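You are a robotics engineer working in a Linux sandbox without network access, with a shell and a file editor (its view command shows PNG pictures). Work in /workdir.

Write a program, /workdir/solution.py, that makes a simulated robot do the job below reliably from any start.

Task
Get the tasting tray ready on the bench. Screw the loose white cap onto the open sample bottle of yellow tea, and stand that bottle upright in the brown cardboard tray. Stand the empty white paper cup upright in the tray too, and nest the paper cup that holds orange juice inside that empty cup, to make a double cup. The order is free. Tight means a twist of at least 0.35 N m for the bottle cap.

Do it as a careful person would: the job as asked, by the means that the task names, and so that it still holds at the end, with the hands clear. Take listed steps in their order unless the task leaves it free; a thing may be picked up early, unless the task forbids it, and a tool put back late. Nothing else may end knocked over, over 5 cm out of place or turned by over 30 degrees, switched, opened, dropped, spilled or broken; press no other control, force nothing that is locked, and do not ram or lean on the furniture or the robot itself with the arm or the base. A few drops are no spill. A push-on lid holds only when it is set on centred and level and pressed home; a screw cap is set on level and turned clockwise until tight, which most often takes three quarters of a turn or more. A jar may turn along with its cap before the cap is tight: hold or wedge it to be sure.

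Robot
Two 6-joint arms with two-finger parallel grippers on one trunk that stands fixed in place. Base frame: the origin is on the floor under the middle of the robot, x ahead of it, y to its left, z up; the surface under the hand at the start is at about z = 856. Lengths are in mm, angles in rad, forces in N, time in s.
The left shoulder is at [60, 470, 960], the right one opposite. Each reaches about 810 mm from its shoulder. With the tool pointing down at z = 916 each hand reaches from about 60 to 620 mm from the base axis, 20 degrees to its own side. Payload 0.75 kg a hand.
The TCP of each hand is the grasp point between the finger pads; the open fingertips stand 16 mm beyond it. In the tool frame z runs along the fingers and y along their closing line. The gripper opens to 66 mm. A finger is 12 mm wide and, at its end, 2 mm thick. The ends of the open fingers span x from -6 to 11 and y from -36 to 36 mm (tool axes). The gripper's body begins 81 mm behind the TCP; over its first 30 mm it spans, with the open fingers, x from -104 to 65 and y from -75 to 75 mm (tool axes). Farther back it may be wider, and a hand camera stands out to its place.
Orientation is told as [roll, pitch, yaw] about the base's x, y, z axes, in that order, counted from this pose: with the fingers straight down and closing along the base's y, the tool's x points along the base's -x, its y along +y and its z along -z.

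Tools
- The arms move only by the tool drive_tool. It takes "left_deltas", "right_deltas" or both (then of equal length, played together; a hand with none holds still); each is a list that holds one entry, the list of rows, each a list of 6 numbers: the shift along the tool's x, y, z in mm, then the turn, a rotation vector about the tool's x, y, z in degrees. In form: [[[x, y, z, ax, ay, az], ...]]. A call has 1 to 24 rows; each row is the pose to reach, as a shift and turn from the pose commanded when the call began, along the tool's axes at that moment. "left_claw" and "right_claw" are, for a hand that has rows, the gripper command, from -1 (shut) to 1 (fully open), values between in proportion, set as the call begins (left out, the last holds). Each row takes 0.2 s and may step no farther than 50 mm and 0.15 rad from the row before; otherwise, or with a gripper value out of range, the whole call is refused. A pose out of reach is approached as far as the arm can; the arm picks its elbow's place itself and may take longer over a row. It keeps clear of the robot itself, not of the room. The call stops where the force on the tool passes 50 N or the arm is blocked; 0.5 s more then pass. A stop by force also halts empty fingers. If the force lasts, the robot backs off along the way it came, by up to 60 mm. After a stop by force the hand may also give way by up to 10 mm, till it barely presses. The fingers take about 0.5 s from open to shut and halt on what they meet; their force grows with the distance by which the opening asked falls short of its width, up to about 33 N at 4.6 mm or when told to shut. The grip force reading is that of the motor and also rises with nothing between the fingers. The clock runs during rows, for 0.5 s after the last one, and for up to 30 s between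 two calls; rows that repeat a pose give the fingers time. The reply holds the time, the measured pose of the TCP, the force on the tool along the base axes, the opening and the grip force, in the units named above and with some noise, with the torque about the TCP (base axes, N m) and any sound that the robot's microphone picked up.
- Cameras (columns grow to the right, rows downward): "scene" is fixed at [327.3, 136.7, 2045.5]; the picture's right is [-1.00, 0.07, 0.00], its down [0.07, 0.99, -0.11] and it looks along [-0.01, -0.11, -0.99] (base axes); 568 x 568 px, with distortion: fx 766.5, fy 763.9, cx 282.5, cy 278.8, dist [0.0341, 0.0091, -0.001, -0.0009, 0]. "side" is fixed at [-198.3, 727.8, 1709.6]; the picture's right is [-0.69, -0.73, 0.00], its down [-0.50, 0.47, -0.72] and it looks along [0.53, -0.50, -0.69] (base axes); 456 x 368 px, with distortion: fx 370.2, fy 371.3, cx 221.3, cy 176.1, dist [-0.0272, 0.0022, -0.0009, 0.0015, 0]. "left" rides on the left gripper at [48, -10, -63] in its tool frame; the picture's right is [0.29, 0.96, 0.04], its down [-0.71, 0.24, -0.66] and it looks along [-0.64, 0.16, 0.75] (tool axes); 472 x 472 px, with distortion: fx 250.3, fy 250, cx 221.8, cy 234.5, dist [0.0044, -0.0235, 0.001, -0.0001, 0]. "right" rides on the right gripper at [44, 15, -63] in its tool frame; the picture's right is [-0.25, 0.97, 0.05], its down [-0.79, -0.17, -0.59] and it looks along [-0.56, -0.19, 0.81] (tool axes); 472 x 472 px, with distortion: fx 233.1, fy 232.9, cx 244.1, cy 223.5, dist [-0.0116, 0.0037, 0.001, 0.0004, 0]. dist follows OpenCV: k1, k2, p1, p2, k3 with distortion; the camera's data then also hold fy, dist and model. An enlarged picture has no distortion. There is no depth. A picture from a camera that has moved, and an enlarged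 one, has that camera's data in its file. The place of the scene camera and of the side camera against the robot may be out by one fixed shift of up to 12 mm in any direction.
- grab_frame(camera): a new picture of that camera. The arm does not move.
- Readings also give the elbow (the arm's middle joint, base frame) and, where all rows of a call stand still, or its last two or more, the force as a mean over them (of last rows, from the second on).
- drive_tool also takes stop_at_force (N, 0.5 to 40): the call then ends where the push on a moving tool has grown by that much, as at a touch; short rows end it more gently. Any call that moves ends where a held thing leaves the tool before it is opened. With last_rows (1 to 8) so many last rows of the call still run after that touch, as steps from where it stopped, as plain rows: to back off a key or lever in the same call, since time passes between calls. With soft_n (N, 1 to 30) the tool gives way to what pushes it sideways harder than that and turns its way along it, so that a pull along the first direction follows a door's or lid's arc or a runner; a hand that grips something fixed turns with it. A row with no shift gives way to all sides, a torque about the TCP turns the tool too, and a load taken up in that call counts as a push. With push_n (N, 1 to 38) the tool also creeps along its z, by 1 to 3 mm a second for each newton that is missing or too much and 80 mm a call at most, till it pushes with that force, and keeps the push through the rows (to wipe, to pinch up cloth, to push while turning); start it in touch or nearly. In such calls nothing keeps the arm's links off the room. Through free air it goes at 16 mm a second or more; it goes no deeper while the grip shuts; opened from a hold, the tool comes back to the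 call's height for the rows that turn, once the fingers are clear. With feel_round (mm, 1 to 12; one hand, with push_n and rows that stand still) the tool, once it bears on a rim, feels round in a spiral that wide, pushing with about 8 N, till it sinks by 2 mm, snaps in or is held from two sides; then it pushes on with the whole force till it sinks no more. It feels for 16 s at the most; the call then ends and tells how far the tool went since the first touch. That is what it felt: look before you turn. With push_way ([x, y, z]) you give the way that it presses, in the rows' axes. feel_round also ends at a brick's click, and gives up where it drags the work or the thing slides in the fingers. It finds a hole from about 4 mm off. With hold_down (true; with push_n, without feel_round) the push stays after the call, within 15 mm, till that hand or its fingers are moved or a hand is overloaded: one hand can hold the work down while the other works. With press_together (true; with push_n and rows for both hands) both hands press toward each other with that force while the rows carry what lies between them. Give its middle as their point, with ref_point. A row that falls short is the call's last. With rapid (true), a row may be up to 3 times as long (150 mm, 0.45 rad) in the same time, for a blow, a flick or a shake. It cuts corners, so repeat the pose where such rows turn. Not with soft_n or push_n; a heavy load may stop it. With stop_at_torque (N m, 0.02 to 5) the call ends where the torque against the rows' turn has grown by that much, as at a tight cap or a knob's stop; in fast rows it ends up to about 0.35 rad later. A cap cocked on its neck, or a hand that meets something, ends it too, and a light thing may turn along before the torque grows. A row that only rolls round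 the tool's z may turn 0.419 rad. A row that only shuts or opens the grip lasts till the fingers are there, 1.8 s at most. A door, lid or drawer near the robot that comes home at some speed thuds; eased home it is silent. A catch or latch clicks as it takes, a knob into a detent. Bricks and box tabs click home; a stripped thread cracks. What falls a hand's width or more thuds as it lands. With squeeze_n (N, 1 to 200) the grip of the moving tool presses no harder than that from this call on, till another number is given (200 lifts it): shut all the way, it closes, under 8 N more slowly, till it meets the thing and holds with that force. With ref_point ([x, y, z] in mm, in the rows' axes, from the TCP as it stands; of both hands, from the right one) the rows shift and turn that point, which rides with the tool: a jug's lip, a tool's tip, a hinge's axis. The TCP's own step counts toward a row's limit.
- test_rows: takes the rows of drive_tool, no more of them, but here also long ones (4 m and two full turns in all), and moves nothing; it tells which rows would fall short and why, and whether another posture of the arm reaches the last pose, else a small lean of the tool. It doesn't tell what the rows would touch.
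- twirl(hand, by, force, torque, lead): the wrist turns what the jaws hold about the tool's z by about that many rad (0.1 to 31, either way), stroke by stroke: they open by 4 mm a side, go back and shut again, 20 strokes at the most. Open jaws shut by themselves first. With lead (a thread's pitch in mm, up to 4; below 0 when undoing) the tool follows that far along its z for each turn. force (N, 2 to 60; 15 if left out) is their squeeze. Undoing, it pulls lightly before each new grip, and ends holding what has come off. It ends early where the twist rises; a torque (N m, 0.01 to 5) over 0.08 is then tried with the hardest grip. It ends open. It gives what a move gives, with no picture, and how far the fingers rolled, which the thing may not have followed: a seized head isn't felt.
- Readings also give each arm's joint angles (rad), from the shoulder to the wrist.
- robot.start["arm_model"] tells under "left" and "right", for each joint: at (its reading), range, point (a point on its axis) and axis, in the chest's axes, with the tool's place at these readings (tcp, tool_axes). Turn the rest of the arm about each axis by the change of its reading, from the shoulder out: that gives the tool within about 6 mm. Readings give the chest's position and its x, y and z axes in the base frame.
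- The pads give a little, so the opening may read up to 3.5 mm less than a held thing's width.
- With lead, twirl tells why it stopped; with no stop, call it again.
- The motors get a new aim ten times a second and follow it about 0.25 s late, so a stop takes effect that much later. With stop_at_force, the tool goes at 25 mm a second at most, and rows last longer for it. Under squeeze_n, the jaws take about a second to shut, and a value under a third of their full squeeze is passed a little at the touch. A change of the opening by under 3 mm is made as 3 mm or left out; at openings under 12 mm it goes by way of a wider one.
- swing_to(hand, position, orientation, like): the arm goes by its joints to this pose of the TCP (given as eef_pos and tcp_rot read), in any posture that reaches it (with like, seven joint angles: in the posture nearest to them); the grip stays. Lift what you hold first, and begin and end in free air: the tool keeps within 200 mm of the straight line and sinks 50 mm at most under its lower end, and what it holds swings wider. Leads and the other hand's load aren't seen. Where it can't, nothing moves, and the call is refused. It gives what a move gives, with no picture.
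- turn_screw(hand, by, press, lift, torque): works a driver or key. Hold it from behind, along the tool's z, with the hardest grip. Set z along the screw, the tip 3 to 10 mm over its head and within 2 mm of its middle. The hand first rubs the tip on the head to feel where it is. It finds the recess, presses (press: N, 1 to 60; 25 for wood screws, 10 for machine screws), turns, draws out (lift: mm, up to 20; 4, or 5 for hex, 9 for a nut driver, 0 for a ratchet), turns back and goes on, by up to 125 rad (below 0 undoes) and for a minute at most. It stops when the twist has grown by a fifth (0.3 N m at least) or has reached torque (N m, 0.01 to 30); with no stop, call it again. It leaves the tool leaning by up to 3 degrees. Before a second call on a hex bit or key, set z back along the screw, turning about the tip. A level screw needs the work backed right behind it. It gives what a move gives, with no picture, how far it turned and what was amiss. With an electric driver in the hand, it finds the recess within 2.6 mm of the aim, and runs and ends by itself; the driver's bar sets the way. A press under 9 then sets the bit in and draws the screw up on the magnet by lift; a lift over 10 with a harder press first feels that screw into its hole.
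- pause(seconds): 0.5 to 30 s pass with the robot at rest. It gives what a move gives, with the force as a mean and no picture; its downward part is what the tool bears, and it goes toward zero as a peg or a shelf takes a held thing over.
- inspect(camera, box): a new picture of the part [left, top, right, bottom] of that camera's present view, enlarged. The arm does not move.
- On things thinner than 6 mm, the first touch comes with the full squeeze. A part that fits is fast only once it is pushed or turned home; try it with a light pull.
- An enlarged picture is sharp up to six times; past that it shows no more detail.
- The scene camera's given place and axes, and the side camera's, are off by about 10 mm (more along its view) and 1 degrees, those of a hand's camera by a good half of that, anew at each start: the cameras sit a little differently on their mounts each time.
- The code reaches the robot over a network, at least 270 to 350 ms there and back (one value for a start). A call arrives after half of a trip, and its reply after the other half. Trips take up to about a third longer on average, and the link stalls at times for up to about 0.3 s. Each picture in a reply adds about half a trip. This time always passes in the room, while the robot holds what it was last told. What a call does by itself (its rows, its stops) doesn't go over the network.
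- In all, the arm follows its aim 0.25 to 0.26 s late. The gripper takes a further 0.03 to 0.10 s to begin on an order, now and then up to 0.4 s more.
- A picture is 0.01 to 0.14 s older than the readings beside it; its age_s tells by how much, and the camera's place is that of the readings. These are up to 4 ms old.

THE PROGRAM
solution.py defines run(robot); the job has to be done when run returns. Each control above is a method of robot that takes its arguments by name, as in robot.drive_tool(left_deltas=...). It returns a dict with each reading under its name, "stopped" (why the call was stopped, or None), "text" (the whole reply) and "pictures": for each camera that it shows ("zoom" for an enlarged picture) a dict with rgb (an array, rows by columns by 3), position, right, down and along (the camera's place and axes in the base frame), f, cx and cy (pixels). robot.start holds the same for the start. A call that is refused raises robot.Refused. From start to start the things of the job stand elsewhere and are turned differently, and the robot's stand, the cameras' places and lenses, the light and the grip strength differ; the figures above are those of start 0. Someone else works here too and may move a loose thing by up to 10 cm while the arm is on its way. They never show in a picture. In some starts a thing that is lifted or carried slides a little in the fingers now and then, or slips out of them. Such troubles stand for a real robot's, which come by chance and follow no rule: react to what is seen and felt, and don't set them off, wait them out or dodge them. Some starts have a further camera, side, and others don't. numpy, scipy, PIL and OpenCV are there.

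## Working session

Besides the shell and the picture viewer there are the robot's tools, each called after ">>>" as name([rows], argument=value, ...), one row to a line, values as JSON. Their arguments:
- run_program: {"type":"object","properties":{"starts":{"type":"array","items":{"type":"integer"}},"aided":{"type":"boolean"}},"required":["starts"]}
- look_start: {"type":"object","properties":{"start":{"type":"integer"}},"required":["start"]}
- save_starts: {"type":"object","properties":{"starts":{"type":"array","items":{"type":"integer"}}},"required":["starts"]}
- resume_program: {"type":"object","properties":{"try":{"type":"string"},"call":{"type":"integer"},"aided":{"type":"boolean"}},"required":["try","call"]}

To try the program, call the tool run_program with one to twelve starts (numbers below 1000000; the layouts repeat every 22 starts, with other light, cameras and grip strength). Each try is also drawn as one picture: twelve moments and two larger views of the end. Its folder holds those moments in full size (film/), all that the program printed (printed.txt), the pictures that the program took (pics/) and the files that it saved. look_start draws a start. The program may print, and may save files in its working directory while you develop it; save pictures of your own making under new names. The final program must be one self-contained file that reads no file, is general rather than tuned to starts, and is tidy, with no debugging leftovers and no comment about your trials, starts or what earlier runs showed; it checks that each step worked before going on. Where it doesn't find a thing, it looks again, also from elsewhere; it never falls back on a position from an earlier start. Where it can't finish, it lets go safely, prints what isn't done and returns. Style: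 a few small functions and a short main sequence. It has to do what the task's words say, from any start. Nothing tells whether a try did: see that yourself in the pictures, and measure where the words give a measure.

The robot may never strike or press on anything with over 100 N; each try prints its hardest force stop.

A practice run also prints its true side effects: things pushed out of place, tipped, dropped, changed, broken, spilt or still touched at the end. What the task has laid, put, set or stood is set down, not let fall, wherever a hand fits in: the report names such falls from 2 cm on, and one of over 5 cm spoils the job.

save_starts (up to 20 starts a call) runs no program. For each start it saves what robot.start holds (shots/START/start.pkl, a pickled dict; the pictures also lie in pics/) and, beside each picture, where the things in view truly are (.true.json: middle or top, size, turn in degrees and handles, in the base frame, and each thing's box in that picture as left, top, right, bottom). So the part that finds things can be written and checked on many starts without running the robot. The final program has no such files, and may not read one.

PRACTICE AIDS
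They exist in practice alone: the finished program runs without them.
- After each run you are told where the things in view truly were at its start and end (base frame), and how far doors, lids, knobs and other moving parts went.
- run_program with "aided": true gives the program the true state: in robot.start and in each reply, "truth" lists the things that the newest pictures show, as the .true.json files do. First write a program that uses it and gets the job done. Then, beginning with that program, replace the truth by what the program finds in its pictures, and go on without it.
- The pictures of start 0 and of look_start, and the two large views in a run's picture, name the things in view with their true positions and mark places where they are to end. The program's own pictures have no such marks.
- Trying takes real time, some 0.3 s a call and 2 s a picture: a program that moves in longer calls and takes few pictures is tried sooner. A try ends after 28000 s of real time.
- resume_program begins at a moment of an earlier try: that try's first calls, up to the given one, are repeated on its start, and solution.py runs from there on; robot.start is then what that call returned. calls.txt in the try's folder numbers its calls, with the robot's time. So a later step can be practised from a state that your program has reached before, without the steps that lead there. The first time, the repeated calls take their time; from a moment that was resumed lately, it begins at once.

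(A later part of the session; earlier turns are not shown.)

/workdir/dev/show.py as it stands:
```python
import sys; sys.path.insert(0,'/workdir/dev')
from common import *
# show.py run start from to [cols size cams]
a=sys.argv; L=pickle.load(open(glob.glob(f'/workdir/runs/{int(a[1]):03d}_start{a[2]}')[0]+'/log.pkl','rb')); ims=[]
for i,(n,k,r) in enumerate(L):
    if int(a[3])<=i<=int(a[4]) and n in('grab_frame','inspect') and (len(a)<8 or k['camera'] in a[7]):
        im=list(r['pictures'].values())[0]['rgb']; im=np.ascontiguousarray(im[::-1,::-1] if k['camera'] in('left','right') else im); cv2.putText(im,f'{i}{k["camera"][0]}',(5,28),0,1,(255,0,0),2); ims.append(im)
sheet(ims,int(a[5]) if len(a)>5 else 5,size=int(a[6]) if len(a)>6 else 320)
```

>>> run_program(starts=[1,9], aided=true)

```text
start 1: the program ran to its end; ended at 67 s after 36 calls; force stops 0; side effects: none; picture: runs/012_start1/film.png
truly, at the start (base frame, mm): tea sample bottle middle [485.0, 227.0, 929.0], turned 162.0 degrees; delivery tray top [451.0, 49.0, 860.0], turned 11.0 degrees; paper tasting cup middle [324.0, -157.0, 889.0], turned 125.0 degrees; paper tasting cup middle [446.0, -145.0, 889.0], turned 9.0 degrees; bottle cap middle [327.0, 264.0, 864.0], turned -38.0 degrees; cardboard delivery tray middle [451.0, 49.0, 885.0], turned 11.0 degrees; delivery card middle [555.0, -50.0, 856.0], turned -75.0 degrees; stationery drawer middle [365.0, 168.0, 729.0], slid to 0.0 (shut 0.0, open 330.0); spares drawer middle [382.0, -225.0, 729.0], slid to 0.0 (shut 0.0, open 330.0); kitchen scale tare button middle [654.0, -115.0, 874.0], slid to -0.0 (shut 0.0, open 2.0)
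truly, at the end (base frame, mm): tea sample bottle middle [485.0, 227.0, 929.0], turned 162.0 degrees; delivery tray top [451.0, 49.0, 860.0], turned 11.0 degrees; paper tasting cup middle [324.0, -221.0, 889.0], turned 121.0 degrees; paper tasting cup middle [446.0, -145.0, 889.0], turned 9.0 degrees; spares drawer middle [382.0, -225.0, 729.0], slid to 0.0 (shut 0.0, open 330.0); cardboard delivery tray middle [451.0, 49.0, 885.0], turned 11.0 degrees; delivery card middle [555.0, -50.0, 856.0], turned -75.0 degrees; bottle cap middle [327.0, 264.0, 864.0], turned -38.0 degrees; kitchen scale tare button middle [654.0, -115.0, 874.0], slid to -0.0 (shut 0.0, open 2.0); stationery drawer middle [365.0, 168.0, 729.0], slid to 0.0 (shut 0.0, open 330.0); sponge middle [665.0, -367.0, 872.0]; bottle cap middle [615.0, 590.0, 1053.0], turned -88.0 degrees; kitchen scale middle [736.0, -56.0, 864.0], turned -87.0 degrees; tag drawer middle [348.0, 561.0, 729.0], slid to 0.0 (shut 0.0, open 330.0); bottle cap middle [571.0, 688.0, 1048.0], turned -98.0 degrees
truly, parts that move: stationery drawer slides from 0 (shut) to 330 (open) mm: 0 at the start, 0 to 0 on the way, 0 at the end; spares drawer slides from 0 (shut) to 330 (open) mm: 0 at the start, 0 to 0 on the way, 0 at the end; kitchen scale tare button slides from 0 (shut) to 2 (open) mm: -0 at the start, -0 to -0 on the way, -0 at the end; print button slides from 0 (shut) to 3 (open) mm: -0 at the start, -0 to -0 on the way, -0 at the end; power button slides from 0 (shut) to 3 (open) mm: -0 at the start, -0 to -0 on the way, -0 at the end; tag drawer slides from 0 (shut) to 330 (open) mm: 0 at the start, 0 to 0 on the way, 0 at the end
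not done: the empty cup is not where it was

start 9: the program ran to its end; ended at 83 s after 49 calls; force stops 0; side effects: cup is still touched; picture: runs/012_start9/film.png
truly, at the start (base frame, mm): tea sample bottle middle [421.0, 242.0, 923.0], turned 73.0 degrees; delivery tray top [488.0, -48.0, 854.0], turned 5.0 degrees; paper tasting cup middle [465.0, -242.0, 883.0], turned 71.0 degrees; paper tasting cup middle [365.0, -272.0, 883.0], turned 148.0 degrees; bottle cap middle [347.0, 79.0, 858.0], turned -148.0 degrees; cardboard delivery tray middle [488.0, -48.0, 878.0], turned 5.0 degrees; delivery card middle [590.0, -222.0, 850.0], turned -85.0 degrees; spares drawer middle [403.0, -332.0, 724.0], slid to 0.0 (shut 0.0, open 330.0); stationery drawer middle [410.0, 62.0, 724.0], slid to 0.0 (shut 0.0, open 330.0)
truly, at the end (base frame, mm): tea sample bottle middle [421.0, 242.0, 923.0], turned 73.0 degrees; delivery tray top [488.0, -48.0, 854.0], turned 5.0 degrees; paper tasting cup middle [459.0, -241.0, 913.0], turned 72.0 degrees; paper tasting cup middle [365.0, -272.0, 883.0], turned 148.0 degrees; delivery card middle [590.0, -222.0, 850.0], turned -85.0 degrees; cardboard delivery tray middle [488.0, -48.0, 878.0], turned 5.0 degrees; spares drawer middle [403.0, -332.0, 724.0], slid to 0.0 (shut 0.0, open 330.0); kitchen scale tare button middle [697.0, -204.0, 869.0], slid to -0.0 (shut 0.0, open 2.0); sponge middle [584.0, -505.0, 866.0]; kitchen scale middle [773.0, -136.0, 859.0], turned -81.0 degrees; bottle cap middle [347.0, 79.0, 858.0], turned -148.0 degrees; stationery drawer middle [410.0, 62.0, 724.0], slid to 0.0 (shut 0.0, open 330.0); tag drawer middle [418.0, 455.0, 724.0], slid to 0.0 (shut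 0.0, open 330.0); bottle cap middle [686.0, 467.0, 1048.0], turned -91.0 degrees
truly, parts that move: spares drawer slides from 0 (shut) to 330 (open) mm: 0 at the start, 0 to 0 on the way, 0 at the end; stationery drawer slides from 0 (shut) to 330 (open) mm: 0 at the start, 0 to 0 on the way, 0 at the end; tag drawer slides from 0 (shut) to 330 (open) mm: 0 at the start, 0 to 0 on the way, 0 at the end; kitchen scale tare button slides from 0 (shut) to 2 (open) mm: -0 at the start, -0 to -0 on the way, -0 at the end; print button slides from 0 (shut) to 3 (open) mm: -0 at the start, -0 to -0 on the way, -0 at the end; power button slides from 0 (shut) to 3 (open) mm: -0 at the start, -0 to -0 on the way, -0 at the end; sticker roll lid turns from 0 (shut) to 105 (open) degrees: -0 at the start, -0 to -0 on the way, -0 at the end
not done: the empty cup is not in the right hand
```

```bash
cd /workdir && cat > dev/tr.sh <<'E'
# tr.sh run start from to
awk -v a=$3 -v b=${4:-9999} '/^[0-9]/{n=$1} n>=a&&n<=b' /workdir/runs/$(printf %03d $1)_start$2/trace.txt | sed 's/drive_tool //; s/  */ /g; s/\[ /[/g; s/ \]/]/g; s/grab_frame camera=/pic /; s/, / /g'
E
sh dev/tr.sh 12 1 33; sh dev/tr.sh 12 9 33; python dev/show.py 12 9 34 60 4 450
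```

```text
33 pic right
 # matches 2546
 # find cap [329.9 264.9 872.8] vote 0.97 views 22
 # find bottle [488.4 227.3 989.8] vote 0.83 views 22
 # find empty cup [326. -160. 923.] vote 0.61 views 22
 # find juice cup [326. -160. 923.] vote 0.61 views 22
 # find juice cup [449.5 -146.8 923.] vote 0.58 views 22
 # 856.5 [-4. 244.] [455.5 49. 856.5] [108. 81.7]
 # plan empty cup [(np.float64(0.5) 30)]
 # == pick empty cup
 # == travel
34 65.1 right 11x[-47.4 172.1 207. -16. 0.3 -21.7] -> [316.4 -156.5 968.2] F[-6.9 -8.6 -0.4] Tz0.06 w66.0 g0.0
 # move err [-8.1 7.3 -4.6] q [0.1 0.6 -0.1]
35 66.3 right 2x[-2. -10.7 -4.7 1.2 0.7 3.] -> [323.4 -160.7 972.3] F[-9.0 -8.5 -5.0] Tz-0.03 w66.0 g0.0
 # move err [-0.8 2.9 -0.4] q [0.1 0.6 -0.1]
36 pic right
 T cup [324 -221 889] yaw 121.0 tilt 0 foot 855.0
 # find empty cup [324. -169.5 923.] vote 0.11 views 1
33 pic right
 # matches 3656
 # find cap [348.2 80. 865.3] vote 0.97 views 22
 # find bottle [421.4 242.3 982.3] vote 0.89 views 22
 # find empty cup [367.5 -270.5 915.5] vote 0.74 views 22
 # find empty cup [467. -239.5 915.5] vote 0.68 views 22
 # find juice cup [367.5 -270.5 915.5] vote 0.74 views 22
 # 849.0 [1.4 278.] [487.9 -47.3 849.] [105.2 76.4]
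 # plan empty cup [(np.float64(0.5) 30)]
 # == pick empty cup
 # == travel
34 63.6 right 12x[-131.1 25.2 255.6 -0.2 1. -8.] -> [463.9 -247.3 970.0] F[-11.0 -7.5 -1.5] Tz-0.02 w66.0 g0.1
 # move err [-1.7 -7.4 2.8] q [-0.1 0.7 -0.]
35 64.6 right 1x[-3.5 5.6 4.7 -1. -0.2 -1.4] -> [465.6 -241.4 966.9] F[-10.7 -7.7 -1.0] Tz-0.02 w66.0 g0.1
 # move err [0.1 -1.7 -0.2] q [-0. 0.7 -0.]
36 pic right
 # find empty cup [465.2 -239.8 915.5] vote 0.76 views 1
 # moved [-1.8 -0.2 0.]
37 67.0 right 5x[14.2 4. 23.7 0. 0. 0.] -> [468.7 -236.5 943.7] F[2.5 0.8 6.5] Tz-0.02 w66.0 g0.0
 # move err [5.1 2.8 4.7] q [-0. 0.6 -0.]
38 68.2 right 2x[4.9 0.5 -2.8 -0.1 2.6 0.] -> [460.9 -240.6 938.1] F[-8.8 -4.6 -2.8] Tz0.02 w66.0 g0.1
39 69.5 right 2x[-5.1 -1.2 -3.7 0. -0. -0.] -> [462.9 -239.8 943.3] F[-11.8 -5.8 -2.7] Tz0.03 w66.0 g0.1
 # nudge err [-0.8 0.1 -0.5] q [-0. 0.7 -0.1]
40 71.1 right 4x[7.7 0.5 16.5 0. 0. 0.] -> [465.9 -237.6 932.0] F[1.0 1.2 6.4] Tz-0.04 w66.0 g0.1
 # move err [2.2 1.9 7.] q [-0. 0.6 -0.1]
41 72.3 right 2x[2.6 -0.3 -1.3 -0.1 1.3 -0.] -> [462.1 -241.5 927.5] F[-10.6 -6.5 -2.0] Tz0.07 w66.0 g0.1
42 73.5 right 2x[-4.2 0.2 -3.1 -0. 0. 0.] -> [463.6 -240.8 931.6] F[-13.0 -8.1 -2.3] Tz0.01 w66.0 g0.2
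 # nudge err [-0.2 -1. -0.5] q [-0. 0.7 -0.]
43 75.4 right 5x[5.6 1.5 13.3 0. 0. 0.] -> [467.4 -237.3 922.3] F[2.6 0.6 6.9] Tz-0.03 w66.0 g0.0
 # move err [3.7 2.2 5.2] q [-0. 0.6 -0.]
44 76.6 right 2x[6.1 0.5 2.8 -0. 0.6 -0.] -> [464.4 -239.2 917.5] F[1.6 -0.5 4.9] Tz-0.02 w66.0 g0.0
 # nudge err [0.6 0.3 0.4] q [-0.1 0.6 -0.]
45 pic right
46 79.0 squeeze_n=5 right 1x[0. 0. 0. 0. 0. 0.] right_claw=-1.0 -> [463.8 -238.9 915.0] F[-0.3 0.1 3.2] Tz0.01 w52.5 g2.0
47 pic right
 T cup [465 -240 883] yaw 72.0 tilt 0 foot 850.0
48 81.5 right 6x[-13.4 -2.4 -29. -0.2 -3.6 -0.] -> [460.8 -239.4 933.9] F[13.8 9.6 -1.1] Tz-0.02 w50.0 g2.5
 # move err [-2.9 0.2 -13.1] q [-0. 0.6 -0.]
49 82.7 right 2x[-6.1 -0.7 -11.5 -0.1 2.9 -0.] -> [458.6 -240.6 944.2] F[-2.5 -1.3 -7.5] Tz0.03 w50.0 g2.7
 # nudge err [-5.3 -0.3 -3.] q [-0. 0.7 -0.1]
```

View /workdir/dev/v.png

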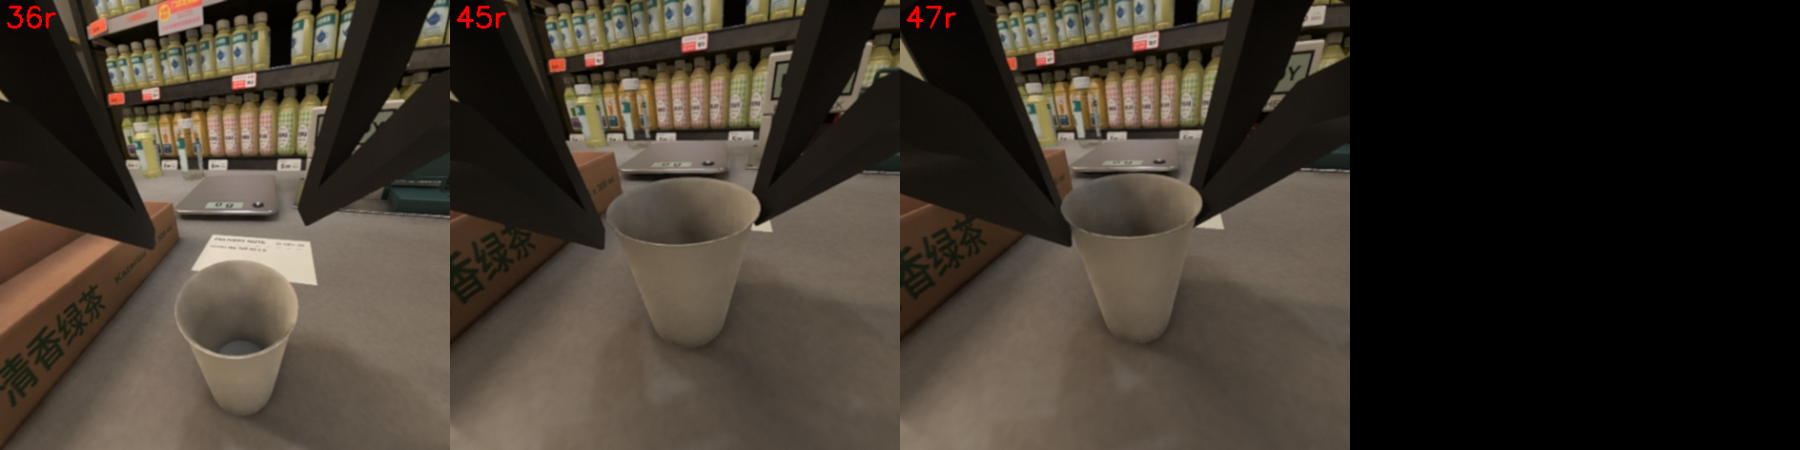

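```bash
cd /workdir && ls . src dev && cat src/a_head.py
```

```text
.:
dev
pics
runs
shots
solution.py
src
start0

dev:
b.sh
base.py
cal1.py
common.py
e1.py
e2.py
e3.py
e4.py
e5.py
e6.py
e7.py
e8.py
fitmodel.py
h.png
h.py
m0.png
m12.png
m18.png
m6.png
rp.py
sfm.py
show.py
t1.py
t10.py
t11.py
t12.py
t13.py
t14.py
t2.py
t3.py
t4.py
t5.py
t6.py
t7.py
t8.py
t9.py
tr.sh
v.png

src:
a_head.py
b_see.py
c_plan.py
d_job.py
z_dev.py
"""Get the tasting tray ready: cap the sample bottle, stand it in the tray, and double the cups there.

The hands first look around and calibrate their joints and cameras from those pictures.
All places below are in that calibrated frame, in mm.
"""
from dataclasses import dataclass, replace
from itertools import combinations, product

import cv2
import numpy as np
from scipy.optimize import least_squares
from scipy.spatial.transform import Rotation

UP = np.array([0.0, 0.0, 1.0])
LEVEL = 1 - UP
STILL = [[0] * 6]
FINGERS_DOWN = np.diag([-1.0, 1.0, -1.0])
JOINTS = [0, 1, 3, 4, 5, 6]  # the readings that belong to real joints
ARM_LENGTH, HAND_LENGTH = 606.0, 200.0  # shoulder to wrist, wrist to TCP
ROUGH_BENCH = 860.0
# Likely size of an arm's errors: joint zeros (deg), camera shift (mm), camera turn (deg).
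ERROR_SIZE = np.array([1, .4, .5, 2.5, 1.5, 2, 6, 4, 6, .35, .35, .01])
# Where the left hand looks around (the right one mirrors it): x, y, height, lean, tilt, yaw.
SURVEY = [(290, 340, 290, 0, 0, -20), (390, 340, 250, 10, 20, 15), (450, 260, 230, 0, 0, -55),
          (440, 160, 230, -10, 25, -25), (350, 140, 260, 0, 5, 0), (290, 150, 220, 15, 40, -15),
          (270, 240, 230, -10, 15, 25), (350, 270, 230, 0, 45, -45), (340, 230, 270, 10, -10, -35),
          (300, 320, 220, -15, 15, -70), (260, 370, 260, 0, 30, -25)]


class Unfinished(Exception):
    """A step could not be done."""


def require(condition, trouble):
    if not condition:
        raise Unfinished(trouble)


def excess(value, limit, scale):
    return (np.maximum(value - limit, 0) / scale) ** 2


def unit(v):
    return v / np.linalg.norm(v, axis=-1, keepdims=True)


def turn(degrees):
    return Rotation.from_rotvec(degrees, degrees=True).as_matrix()


def attitude(lean, tilt, yaw):
    """Tool axes for fingers that point `tilt` degrees from straight down, towards `yaw`."""
    return Rotation.from_euler("xyz", [lean, -tilt, yaw], degrees=True).as_matrix() @ FINGERS_DOWN


class View:
    """A picture of a hand camera, with the camera's place and axes."""

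    def __init__(self, arm, picture):
        self.arm, self.rgb, self.joints = arm, picture["rgb"], arm.joint_lines()
        self.lens = np.array([[picture["f"], 0, picture["cx"]],
                              [0, picture.get("fy", picture["f"]), picture["cy"]], [0, 0, 1]])
        self.dist = np.array(picture.get("dist", np.zeros(5)), float)
        self.read = (np.array(picture["position"]), np.array([picture[k] for k in ("right", "down", "along")]).T)
        self.tool_axes = arm.reading()[1]
        self.correct(arm.errors)

    def correct(self, errors):
        place = self.read[0] + self.tool_axes @ errors[6:9]
        axes = turn(self.tool_axes @ errors[9:]) @ self.read[1]
        self.place, self.axes = corrected(place, axes, self.joints, errors)

    def rays(self, pixels):
        flat = cv2.undistortPoints(pixels.reshape(-1, 1, 2), self.lens, self.dist)[:, 0]
        return unit(np.c_[flat, np.ones(len(flat))])

    def pixels(self, points):
        q = ((points - self.place) @ self.axes).astype(np.float32)
        depth = np.maximum(q[..., 2], 1e-3)
        x, y = np.clip(q[..., 0] / depth, -9, 9), np.clip(q[..., 1] / depth, -9, 9)
        k1, k2, p1, p2, k3 = self.dist.tolist()
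        r = np.minimum(x * x + y * y, 2.0)
        gain = 1 + r * (k1 + r * (k2 + r * k3)) + 2 * (p1 * y + p2 * x)
        flat = np.stack([x * gain + p2 * r, y * gain + p1 * r], -1)
        return flat * np.float32(self.lens.diagonal()[:2]) + np.float32(self.lens[:2, 2])


def corrected(place, axes, joints, errors):
    """Where a pose on the hand truly is, given the errors of the joints' zeros."""
    spins = turn(joints[1] * errors[:6, None])
    for point, spin in zip(joints[0][::-1], spins[::-1]):
        place, axes = spin @ (place - point) + point, spin @ axes
    return place, axes


class Arm:
    """One arm, moved by its calibrated pose. Both arms share the newest readings."""

    def __init__(self, robot, side, readings):
        self.robot, self.side, self.readings = robot, side, readings
        self.model = robot.start["arm_model"][side]
        self.shoulder = self.joint_lines()[0][1]
        self.sign = np.sign(self.shoulder[1])
        self.errors = np.zeros(len(ERROR_SIZE))

    def __getitem__(self, name):
        return np.array(self.readings[f"{self.side}_{name}"])

    def reading(self):
        return self["eef_pos"], Rotation.from_euler("xyz", self["tcp_rot"]).as_matrix() @ FINGERS_DOWN

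    def pose(self):
        return corrected(*self.reading(), self.joint_lines(), self.errors)

    def joint_lines(self):
        """A point on each joint's axis, and that axis, from the shoulder out."""
        spin, shift, points, axes = np.eye(3), np.array(self.readings["chest position"]), [], []
        for j in JOINTS:
            points.append(spin @ self.model["point"][j] + shift)
            axes.append(unit(spin @ self.model["axis"][j]))
            more = turn(axes[-1] * np.degrees(self["joint angles"][j] - self.model["at"][j]))
            spin, shift = more @ spin, more @ (shift - points[-1]) + points[-1]
        return np.array(points), np.array(axes)

    def facing(self, place, tilt, swivel=0):
        """Tool axes for fingers that point `tilt` degrees from straight down, `swivel` degrees off the arm's line."""
        out = place - self.shoulder
        return attitude(0, tilt, np.degrees(np.arctan2(out[1], out[0])) + swivel)

    def strain(self, place, axes, bend=1):
        """Above 0 where a pose stretches the arm far, or doesn't bend the wrist down (1) or up (-1)."""
        out = place - HAND_LENGTH * axes[:, 2] - self.shoulder
        stretch = np.linalg.norm(out)
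        dip = np.arccos(min(stretch / ARM_LENGTH, 1)) - np.arcsin(out[2] / stretch)
        under_forearm = -np.cos(dip) * UP - np.sin(dip) * unit(out * LEVEL)
        return excess(stretch, 545, 12) + excess(0.25, bend * under_forearm @ axes[:, 2], 0.06)

    def call(self, tool, **args):
        reply = getattr(self.robot, tool)(**args)
        self.readings.update(reply)
        return reply

    def drive(self, rows, claw=None, **options):
        options[f"{self.side}_deltas"] = [np.asarray(rows, float).tolist()]
        if claw is not None:
            options[f"{self.side}_claw"] = float(claw)
        return self.call("drive_tool", **options)

    def rows(self, place, axes, pace):
        """Rows that ease along the straight way to a pose, at about `pace` mm a row."""
        here, now = self.pose()
        step = np.r_[self.reading()[1].T @ (place - here), Rotation.from_matrix(now.T @ axes).as_rotvec(degrees=True)]
        count = int(np.ceil(max(np.linalg.norm(step[:3]) / pace, np.linalg.norm(step[3:]) / 5.5, 1)))
        along = np.arange(1, min(count, 24) + 1)[:, None] / min(count, 24)
        return step * along ** 2 * (3 - 2 * along) * min(1, 24 / count)

    def move(self, place, axes=None, pace=25):
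        axes = self.pose()[1] if axes is None else axes
        for _ in range(4):
            rows = self.rows(place, axes, pace)
            stopped = self.drive(rows)["stopped"]
            require(not stopped, f"the {self.side} hand was held up ({stopped})")
            if len(rows) < 24:
                break

    def nudge(self, place, slack=(0.8, 0.8, 1.5)):
        """Take up what the soft joints have left of a move. The shoulder sticks most, so the wrist leans instead."""
        for _ in range(5):
            miss = place - self.pose()[0]
            if (np.abs(miss) < slack).all():
                break
            miss[np.abs(miss) < np.multiply(slack, 0.5)] = 0
            (here, axes), (points, lines) = self.reading(), self.joint_lines()
            effects = np.delete(np.c_[np.cross(lines, here - points), np.degrees(lines)], 1, 0).T
            weights = np.repeat([1, 0.3], 3)[:, None]
            step = effects @ np.linalg.lstsq(effects * weights, np.r_[miss, 0, 0, 0], rcond=0.01)[0]
            self.drive([(step.reshape(2, 3) @ axes).ravel() * part for part in (0.5, 1)])

    def approach(self, place, way=-UP, slack=(0.8, 0.8, 1.5)):
        """Ease the last stretch along `way`, keeping to the line."""
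        for short in (22, 8):
            self.move(place - short * way, pace=6)
            self.nudge(place - way * ((place - self.pose()[0]) @ way), (1.5, 1.5, 3))
        self.move(place, pace=3)
        self.nudge(place, slack)

    def swing(self, place, axes):
        """Go by the joints, for ways on which the wrist passes through straight."""
        like = self["joint angles"] * [1, 1, 1, 1, 0, 0, 0]
        angles = Rotation.from_matrix(axes @ FINGERS_DOWN).as_euler("xyz")
        self.call("swing_to", hand=self.side, position=place.tolist(), orientation=angles.tolist(), like=like.tolist())

    def grip(self, width, squeeze, name):
        self.drive(STILL, -1, squeeze_n=squeeze)
        self.check_grip(width, name)

    def check_grip(self, width, name):
        require(abs(self["grip_width"] - width) < 6, f"the {name} is not in the {self.side} hand")

    def release(self):
        self.drive(STILL, 1)

    def look(self):
        return View(self, self.robot.grab_frame(camera=self.side)["pictures"][self.side])


def survey(arms):
    """Look at the bench from many poses with both hands."""
    views = []
    for x, y, height, lean, tilt, yaw in SURVEY:
        rows = [arm.rows(np.array([x, y * arm.sign, ROUGH_BENCH + height]),
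                         attitude(lean * arm.sign, tilt, yaw * arm.sign), 30) for arm in arms]
        count = min(24, max(map(len, rows)) + 1)
        arms[0].call("drive_tool", **{f"{arm.side}_deltas": [np.pad(r, ((0, count - len(r)), (0, 0)), "edge").tolist()]
                                      for arm, r in zip(arms, rows)})
        views += [arm.look() for arm in arms]
    return views


def match_features(views):
    """For each feature seen in two views: the views' numbers, its number in the first, and both rays in camera axes."""
    sift = cv2.SIFT_create(1500, contrastThreshold=0.02, enable_precise_upscale=True)
    spots, looks, pairs, rays = [], [], [], []
    for view in views:
        keys, codes = sift.detectAndCompute(cv2.cvtColor(view.rgb, cv2.COLOR_RGB2GRAY), None)
        spots.append(np.array([key.pt for key in keys]))
        looks.append(np.sqrt(codes / codes.sum(1, keepdims=True)))
    for i, j in combinations(range(len(views)), 2):
        unlike = 1 - looks[i] @ looks[j].T
        best, two = unlike.argmin(1), np.partition(unlike, 1, axis=1)
        good = (unlike.argmin(0)[best] == np.arange(len(best))) & (two[:, 0] < 0.6 * two[:, 1])
        good &= np.linalg.norm(spots[i] - spots[j][best], axis=1) > 4  # the fingers never move in the picture
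        if good.any():
            pairs += [(i, j, feature) for feature in np.flatnonzero(good)]
            rays.append(np.stack([views[i].rays(spots[i][good]), views[j].rays(spots[j][best[good]])], 1))
    return np.array(pairs), np.vstack(rays)


def calibrate(arms, views):
    """Find the errors of both arms that make all rays to the same feature meet. Returns how many matches agree."""
    pairs, rays = match_features(views)

    def misses(guess, pooled):
        for arm, errors in zip(arms, guess.reshape(2, -1)):
            arm.errors = errors * ERROR_SIZE
        for view in views:
            view.correct(view.arm.errors)
        places = np.array([view.place for view in views])
        first, second = np.einsum("nkij,nkj->kni", np.array([view.axes for view in views])[pairs[:, :2]], rays)
        base = places[pairs[:, 0]] - places[pairs[:, 1]]
        apart, sweep = np.cross(second, first), np.cross(base, second)
        group = pairs[:, 2] * len(views) + pairs[:, 0] if pooled else np.arange(len(pairs))
        nearness = np.bincount(group, (apart * sweep).sum(1))[group] / np.bincount(group, (sweep ** 2).sum(1))[group]
        return unit(first + np.clip(nearness, 0, 0.01)[:, None] * base) - second

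    def costs(guess, scale, pooled):
        miss = misses(guess, pooled) / scale
        size = (miss ** 2).sum(1, keepdims=True) + 1e-12
        return np.r_[(miss * np.sqrt(np.log1p(size) / size)).ravel(), guess]

    guess = np.zeros(2 * len(ERROR_SIZE))
    for scale, pooled in ((0.05, False), (0.012, False), (0.003, False), (0.005, True), (0.002, True)):
        near = np.linalg.norm(misses(guess, pooled), axis=1) < 5 * scale
        pairs, rays = pairs[near], rays[near]
        guess = least_squares(costs, guess, args=(scale, pooled), max_nfev=8).x
    return np.sum(np.linalg.norm(misses(guess, True), axis=1) < 0.003)
```

```bash
cd /workdir && cat src/b_see.py src/c_plan.py
```

```text
@dataclass(frozen=True)
class Thing:
    """A round thing. It is seen by a level circle `mark` above its foot."""
    name: str
    height: float
    radius: float
    mark: float
    edges: tuple  # (radius, weight); where `power` is 1, a weight above 0 means brighter outside
    power: int
    sure: float  # the least vote for its circle
    hold: float  # the height at which it is gripped
    ahead: float  # how far beyond the TCP the fingers grip it
    width: float
    squeeze: float


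CAP = Thing("cap", 16.3, 20, 16.3, ((19.05, -1.0),), 1, 0.6, 11, 9, 38, 12)
BOTTLE = Thing("bottle", 146, 29, 133.3, ((19.9, -0.6), (16.8, 0.6)), 1, 0.36, 139, 3, 35, 18)
CAPPED = Thing("capped bottle", 150, 29, 150, ((19.05, 1.0),), 2, 0.4, 143, 3, 38, 18)
EMPTY = Thing("empty cup", 66.5, 29.5, 66.5, ((29.0, 1.0),), 2, 0.38, 65, 2, 56, 5)
JUICE = replace(EMPTY, name="juice cup")
TRAY_FLOOR, TRAY_RIM = 4.5, 56.0
WORK_MIDDLE, WORK_REACH = np.array([420.0, 0.0]), (230, 470)


def level_grid(middle, reach, step):
    x, y = (np.arange(-r, r + step / 2, step) for r in np.broadcast_to(reach, 2))
    return np.stack(np.meshgrid(x, y, 0, indexing="ij"), -1)[:, :, 0] + middle


def flatten(view, grid):
    """The view's colours at the grid's points, the bench's grey being 1, and where they can be seen."""
    bright = view.rgb[::4, ::4].reshape(-1, 3)
    grey = np.median(bright[bright.min(1) > 0.6 * np.percentile(bright.min(1), 80)], axis=0)
    colours = cv2.remap(view.rgb.astype(np.float32), view.pixels(grid), None, cv2.INTER_CUBIC) / np.float32(grey)
    clear = cv2.erode(((view.rgb / grey).max(2) > 0.42).astype(np.uint8), np.ones((5, 5)), borderValue=0)
    return colours, cv2.remap(clear, view.pixels(grid), None, cv2.INTER_NEAREST).astype(np.float32)


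def edge_field(view, grid):
    """The ways in which the whiteness rises, as complex numbers of a length up to 1, and where they can be seen."""
    colours, seen = flatten(view, grid)
    dx, dy = np.gradient(cv2.GaussianBlur(colours.min(2), (0, 0), 0.8))
    slope = (dx + 1j * dy) * seen
    grain = 2.5 * np.median(np.abs(slope[seen > 0])) if seen.any() else 1
    return slope / np.hypot(np.abs(slope), grain + 1e-4), seen


def circle_votes(views, thing, grid):
    """For each point of a level grid, how well the views show the thing's circle round it, from 0 to 1."""
    step = grid[1, 0, 0] - grid[0, 0, 0]
    out = level_grid(0, step * np.ceil((thing.edges[0][0] + 4) / step), step) @ [1, 1j, 0]
    bands = [np.exp(-0.5 * ((np.abs(out) - radius) / max(0.6 * step, 0.5)) ** 2) for radius, _ in thing.edges]
    pattern = sum(w * band / band.sum() for band, (_, w) in zip(bands, thing.edges)) * np.exp(1j * thing.power * np.angle(out))
    fields, sight = 0, 0
    for view in views:
        field, seen = edge_field(view, grid)
        ray = view.place - grid
        weight = np.float32(np.clip(ray[..., 2] / np.linalg.norm(ray, axis=2) ** 2 * 300, 0, 1) ** 2)
        fields, sight = fields + weight * field ** thing.power, sight + weight * seen

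    def gather(image, kernel):
        return cv2.filter2D(np.float32(image), -1, np.float32(kernel), borderType=cv2.BORDER_CONSTANT)

    votes = gather(fields.real, pattern.real) + gather(fields.imag, pattern.imag)
    return votes / np.maximum(gather(sight, bands[0] / bands[0].sum()), 0.6 + 0.04 * len(views))


def best_circle(views, thing, middle, reach, step, rises=(0,)):
    """The middle of the best circle near `middle`, at one of the given rises above it, and its vote."""
    found = []
    for rise in rises:
        grid = level_grid(middle + rise * UP, np.add(reach, thing.edges[0][0] + 3), step)
        votes = circle_votes(views, thing, grid)
        votes[(np.abs(grid - middle)[..., :2] > reach).any(2)] = -1
        found.append((grid[np.unravel_index(votes.argmax(), votes.shape)], votes.max()))
    return max(found, key=lambda item: item[1])


def holds_juice(views, rim):
    """Whether the views into a cup show orange."""
    orange, sight = 0, 1e-6
    for view in views:
        colours, seen = flatten(view, level_grid(rim - 12 * UP, 14, 2))
        weight = seen * unit(view.place - rim)[2] ** 4
        orange += (weight * (colours[..., 2] < 0.5 * colours[..., 0])).sum()
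        sight += weight.sum()
    return orange / sight > 0.15


def find(views, thing, middle, reach):
    """The foot of the thing, if it stands within `reach` of `middle` and about level with it."""
    grid = level_grid(middle + thing.mark * UP, np.add(reach, thing.radius + 3), 1.25)
    votes = circle_votes(views, thing, grid) * (np.abs(grid - middle)[..., :2] <= reach).all(2)
    for _ in range(3):
        peak = grid[np.unravel_index(votes.argmax(), votes.shape)]
        votes[np.linalg.norm(grid - peak, axis=2) < 30] = 0
        mark, vote = best_circle(views, thing, peak, 3, 0.5)
        note("find", thing.name, mark, "vote %.2f" % vote, "views", len(views))
        if vote > thing.sure and (thing not in (EMPTY, JUICE) or holds_juice(views, mark) == (thing is JUICE)):
            return mark - thing.mark * UP
        if votes.max() < thing.sure / 2:
            break
    return None


def brown_share(views, grid):
    """For each point on the bench, the share of views that show cardboard there and at rim height above it."""
    brown, sight = 0, 0
    for view in views:
        colours, seen = map(np.array, zip(*(flatten(view, grid + rise * UP) for rise in (2, TRAY_RIM - 2))))
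        red, green, blue = np.moveaxis(colours, -1, 0)
        brown = brown + ((blue < 0.75 * red) & (green < 0.9 * red) & (seen > 0)).all(0)
        sight = sight + seen.all(0)
    return brown / (sight + 0.05 * len(views))


def find_tray(views, level):
    """The tray's middle, its two level axes and its half sizes along them."""
    grid = level_grid(np.r_[WORK_MIDDLE, level], (320, 420), 2)
    mask = cv2.morphologyEx(np.uint8(brown_share(views, grid) > 0.5), cv2.MORPH_OPEN, np.ones((9, 9)))
    outlines = cv2.findContours(mask, cv2.RETR_EXTERNAL, cv2.CHAIN_APPROX_NONE)[0]
    require(outlines, "the tray was not found")
    columns, rows = max(outlines, key=cv2.contourArea)[:, 0].T
    middle, size, yaw = cv2.minAreaRect(np.float32(grid[rows, columns, :2]))
    require(min(size) > 110, "the tray was not found")
    return np.r_[middle, level], turn(yaw * UP)[:, :2], np.divide(size, 2)


def find_front(views, level):
    """The bench's front edge, as the slope and offset of x over y."""
    grid = level_grid(np.array([290, 50, level]), (170, 300), 2)
    fields, seen = map(np.array, zip(*(edge_field(view, grid) for view in views)))
    strength = (fields ** 2).real.sum(0) / (seen.sum(0) + 2)
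    x, y = grid[:, 0, 0], grid[0, :, 1]

    def vote(line):
        rows = np.searchsorted(x, np.polyval(line, y)).clip(0, len(x) - 1)
        return np.percentile(strength[rows, np.arange(len(y))], 35)

    return max(product(np.arange(-0.25, 0.25, 0.006), x), key=vote)


# The open hand in slices across the tool's z: z, least x, greatest x, half width along y.
HAND_SLICES = [(16, -6, 6, 39), (-10, -11, 11, 46), (-35, -17, 17, 53), (-60, -21, 21, 58), (-60, 20, 58, 28),
               (-75, 20, 70, 28), (-81, -18, 18, 77), (-100, -104, 0, 28), (-140, -104, 30, 30), (-200, -30, 30, 35)]
HAND = np.array([(x, y, z) for z, low, high, half in HAND_SLICES
                 for x in np.linspace(low, high, 4) for y in np.linspace(-half, half, 7)])
SWIVELS = np.arange(-90, 91, 15)
STEADY_HEIGHT, STEADY_TILT, STEADY_RUN = 86.0, 83.0, 65.0  # how the right hand comes to the bottle's body


class Bench:
    """Where everything was last seen, and the room that this leaves."""

    def __init__(self):
        self.level, self.front, self.tray, self.feet = ROUGH_BENCH, None, None, {}

    def outside_tray(self, points):
        middle, axes, half = self.tray
        beyond = np.abs((points - middle) @ axes) - half
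        return np.linalg.norm(np.maximum(beyond, 0), axis=-1) + np.minimum(beyond.max(-1), 0)

    def gap(self, points, *but):
        """How far the points keep from the tray's walls and from the things, `but` for some."""
        gaps = [np.maximum(np.abs(self.outside_tray(points)) - 3, points[..., 2] - self.level - TRAY_RIM - 5)]
        for thing, foot in self.feet.items():
            if thing not in but:
                off = points - foot
                gaps.append(np.maximum(np.hypot(off[..., 0], off[..., 1]) - thing.radius, off[..., 2] - thing.height))
        return np.min(gaps)

    def trouble(self, arm, place, axes, *but, bend=1):
        return arm.strain(place, axes, bend) + excess(14, self.gap(place + HAND @ axes.T, *but), 4)

    def free_spots(self, thing):
        """Places on the bench, in front of the left arm, where the thing has room to stand."""
        spots = level_grid(np.array([360, 150, self.level]), (140, 230), 10).reshape(-1, 3)
        room = np.minimum(spots[:, 0] - np.polyval(self.front, spots[:, 1]) - 8, self.outside_tray(spots))
        spots = [spot for spot in spots[room > thing.radius + 18] if self.gap(spot, thing, CAP) > thing.radius + 15]
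        require(spots, f"there is no room for the {thing.name}")
        return spots


def grip_place(thing, foot, axes):
    return foot + thing.hold * UP - thing.ahead * axes[:, 2]


def best_swivel(bench, arm, thing, foot, tilt, lift, *but):
    """The least trouble of gripping a thing at `foot` and lifting it, and the tool axes for that."""
    def trouble(swivel):
        axes = arm.facing(foot, tilt, swivel)
        place = grip_place(thing, foot, axes)
        return bench.trouble(arm, place, axes, thing, *but) + arm.strain(place + lift * UP, axes) + abs(swivel) / 90

    swivel = min(SWIVELS, key=trouble)
    return trouble(swivel), arm.facing(foot, tilt, swivel)


def plan_carry(bench, arm, thing, goal, lift, *but):
    """Tool axes for taking a thing and for setting it down, with one tilt, so that it stays upright."""
    plans = []
    for tilt in range(0, 61, 5):
        (first, take), (second, leave) = (best_swivel(bench, arm, thing, foot, tilt, lift, *skip)
                                          for foot, skip in ((bench.feet[thing], ()), (goal, but)))
        plans.append((first + second + abs(tilt - 15) / 30, take, leave, tilt))
    note("plan", thing.name, [(round(p[0], 1), p[3]) for p in sorted(plans, key=lambda p: p[0])[:1]])
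    return min(plans, key=lambda plan: plan[0])[1:3]


def plan_tray(bench, left, right, cup=None):
    """Places in the tray for the cups and for the bottle: apart, and each as near its arm as may be."""
    spots = level_grid(bench.tray[0] + TRAY_FLOOR * UP, 90, 4).reshape(-1, 3)
    cups = spots[bench.outside_tray(spots) < -52] if cup is None else cup[None]
    bottles = spots[bench.outside_tray(spots) < -45]
    far = [np.linalg.norm((places - arm.shoulder) * LEVEL, axis=1) for places, arm in ((cups, right), (bottles, left))]
    crowded = excess(90, np.linalg.norm(cups[:, None] - bottles, axis=2), 0.5)
    cost = excess(far[0], 520, 30)[:, None] + excess(far[1], 520, 30) + crowded
    i, j = np.unravel_index(cost.argmin(), cost.shape)
    return cups[i], bottles[j]


def plan_steady(bench, right, foot):
    """The least trouble of sliding the right hand round a bottle at `foot`, and the tool axes for that."""
    def trouble(axes):
        return max(bench.trouble(right, foot + STEADY_HEIGHT * UP - back * axes[:, 2], axes, BOTTLE, CAPPED, CAP, bend=-1)
                   for back in (0, STEADY_RUN / 2, STEADY_RUN))

    choices = [(trouble(axes) + abs(swivel) / 40, axes)
               for swivel in (0, -15, -30) for axes in [right.facing(foot, STEADY_TILT, swivel)]]
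    return min(choices, key=lambda choice: choice[0])


def plan_meeting(bench, left, right):
    """A place for the bottle where the right hand can hold it and the left one can turn its cap."""
    def trouble(spot):
        above = left.strain(spot + 200 * UP, FINGERS_DOWN)
        cap_in_way = np.linalg.norm(spot - bench.feet[CAP]) < 110
        way = np.linalg.norm(spot - bench.feet[BOTTLE])
        return plan_steady(bench, right, spot)[0] + above + 0.7 * cap_in_way + way / 300

    spot = min(bench.free_spots(BOTTLE), key=trouble)
    note("meeting", spot, "%.1f" % trouble(spot))
    return spot


def plan_aside(bench, left, meeting):
    """A place for the cap, out of the bottle's way and easy to reach from straight above."""
    def trouble(spot):
        near = min(np.linalg.norm(spot - meeting), np.linalg.norm(spot - bench.feet[BOTTLE]) + 30)
        way = np.linalg.norm(spot - bench.feet[CAP])
        return (left.strain(spot + 200 * UP, FINGERS_DOWN) + excess(135, near, 10) +
                excess(70, bench.outside_tray(spot), 10) + way / 300)

    return min(bench.free_spots(CAP), key=trouble)
```

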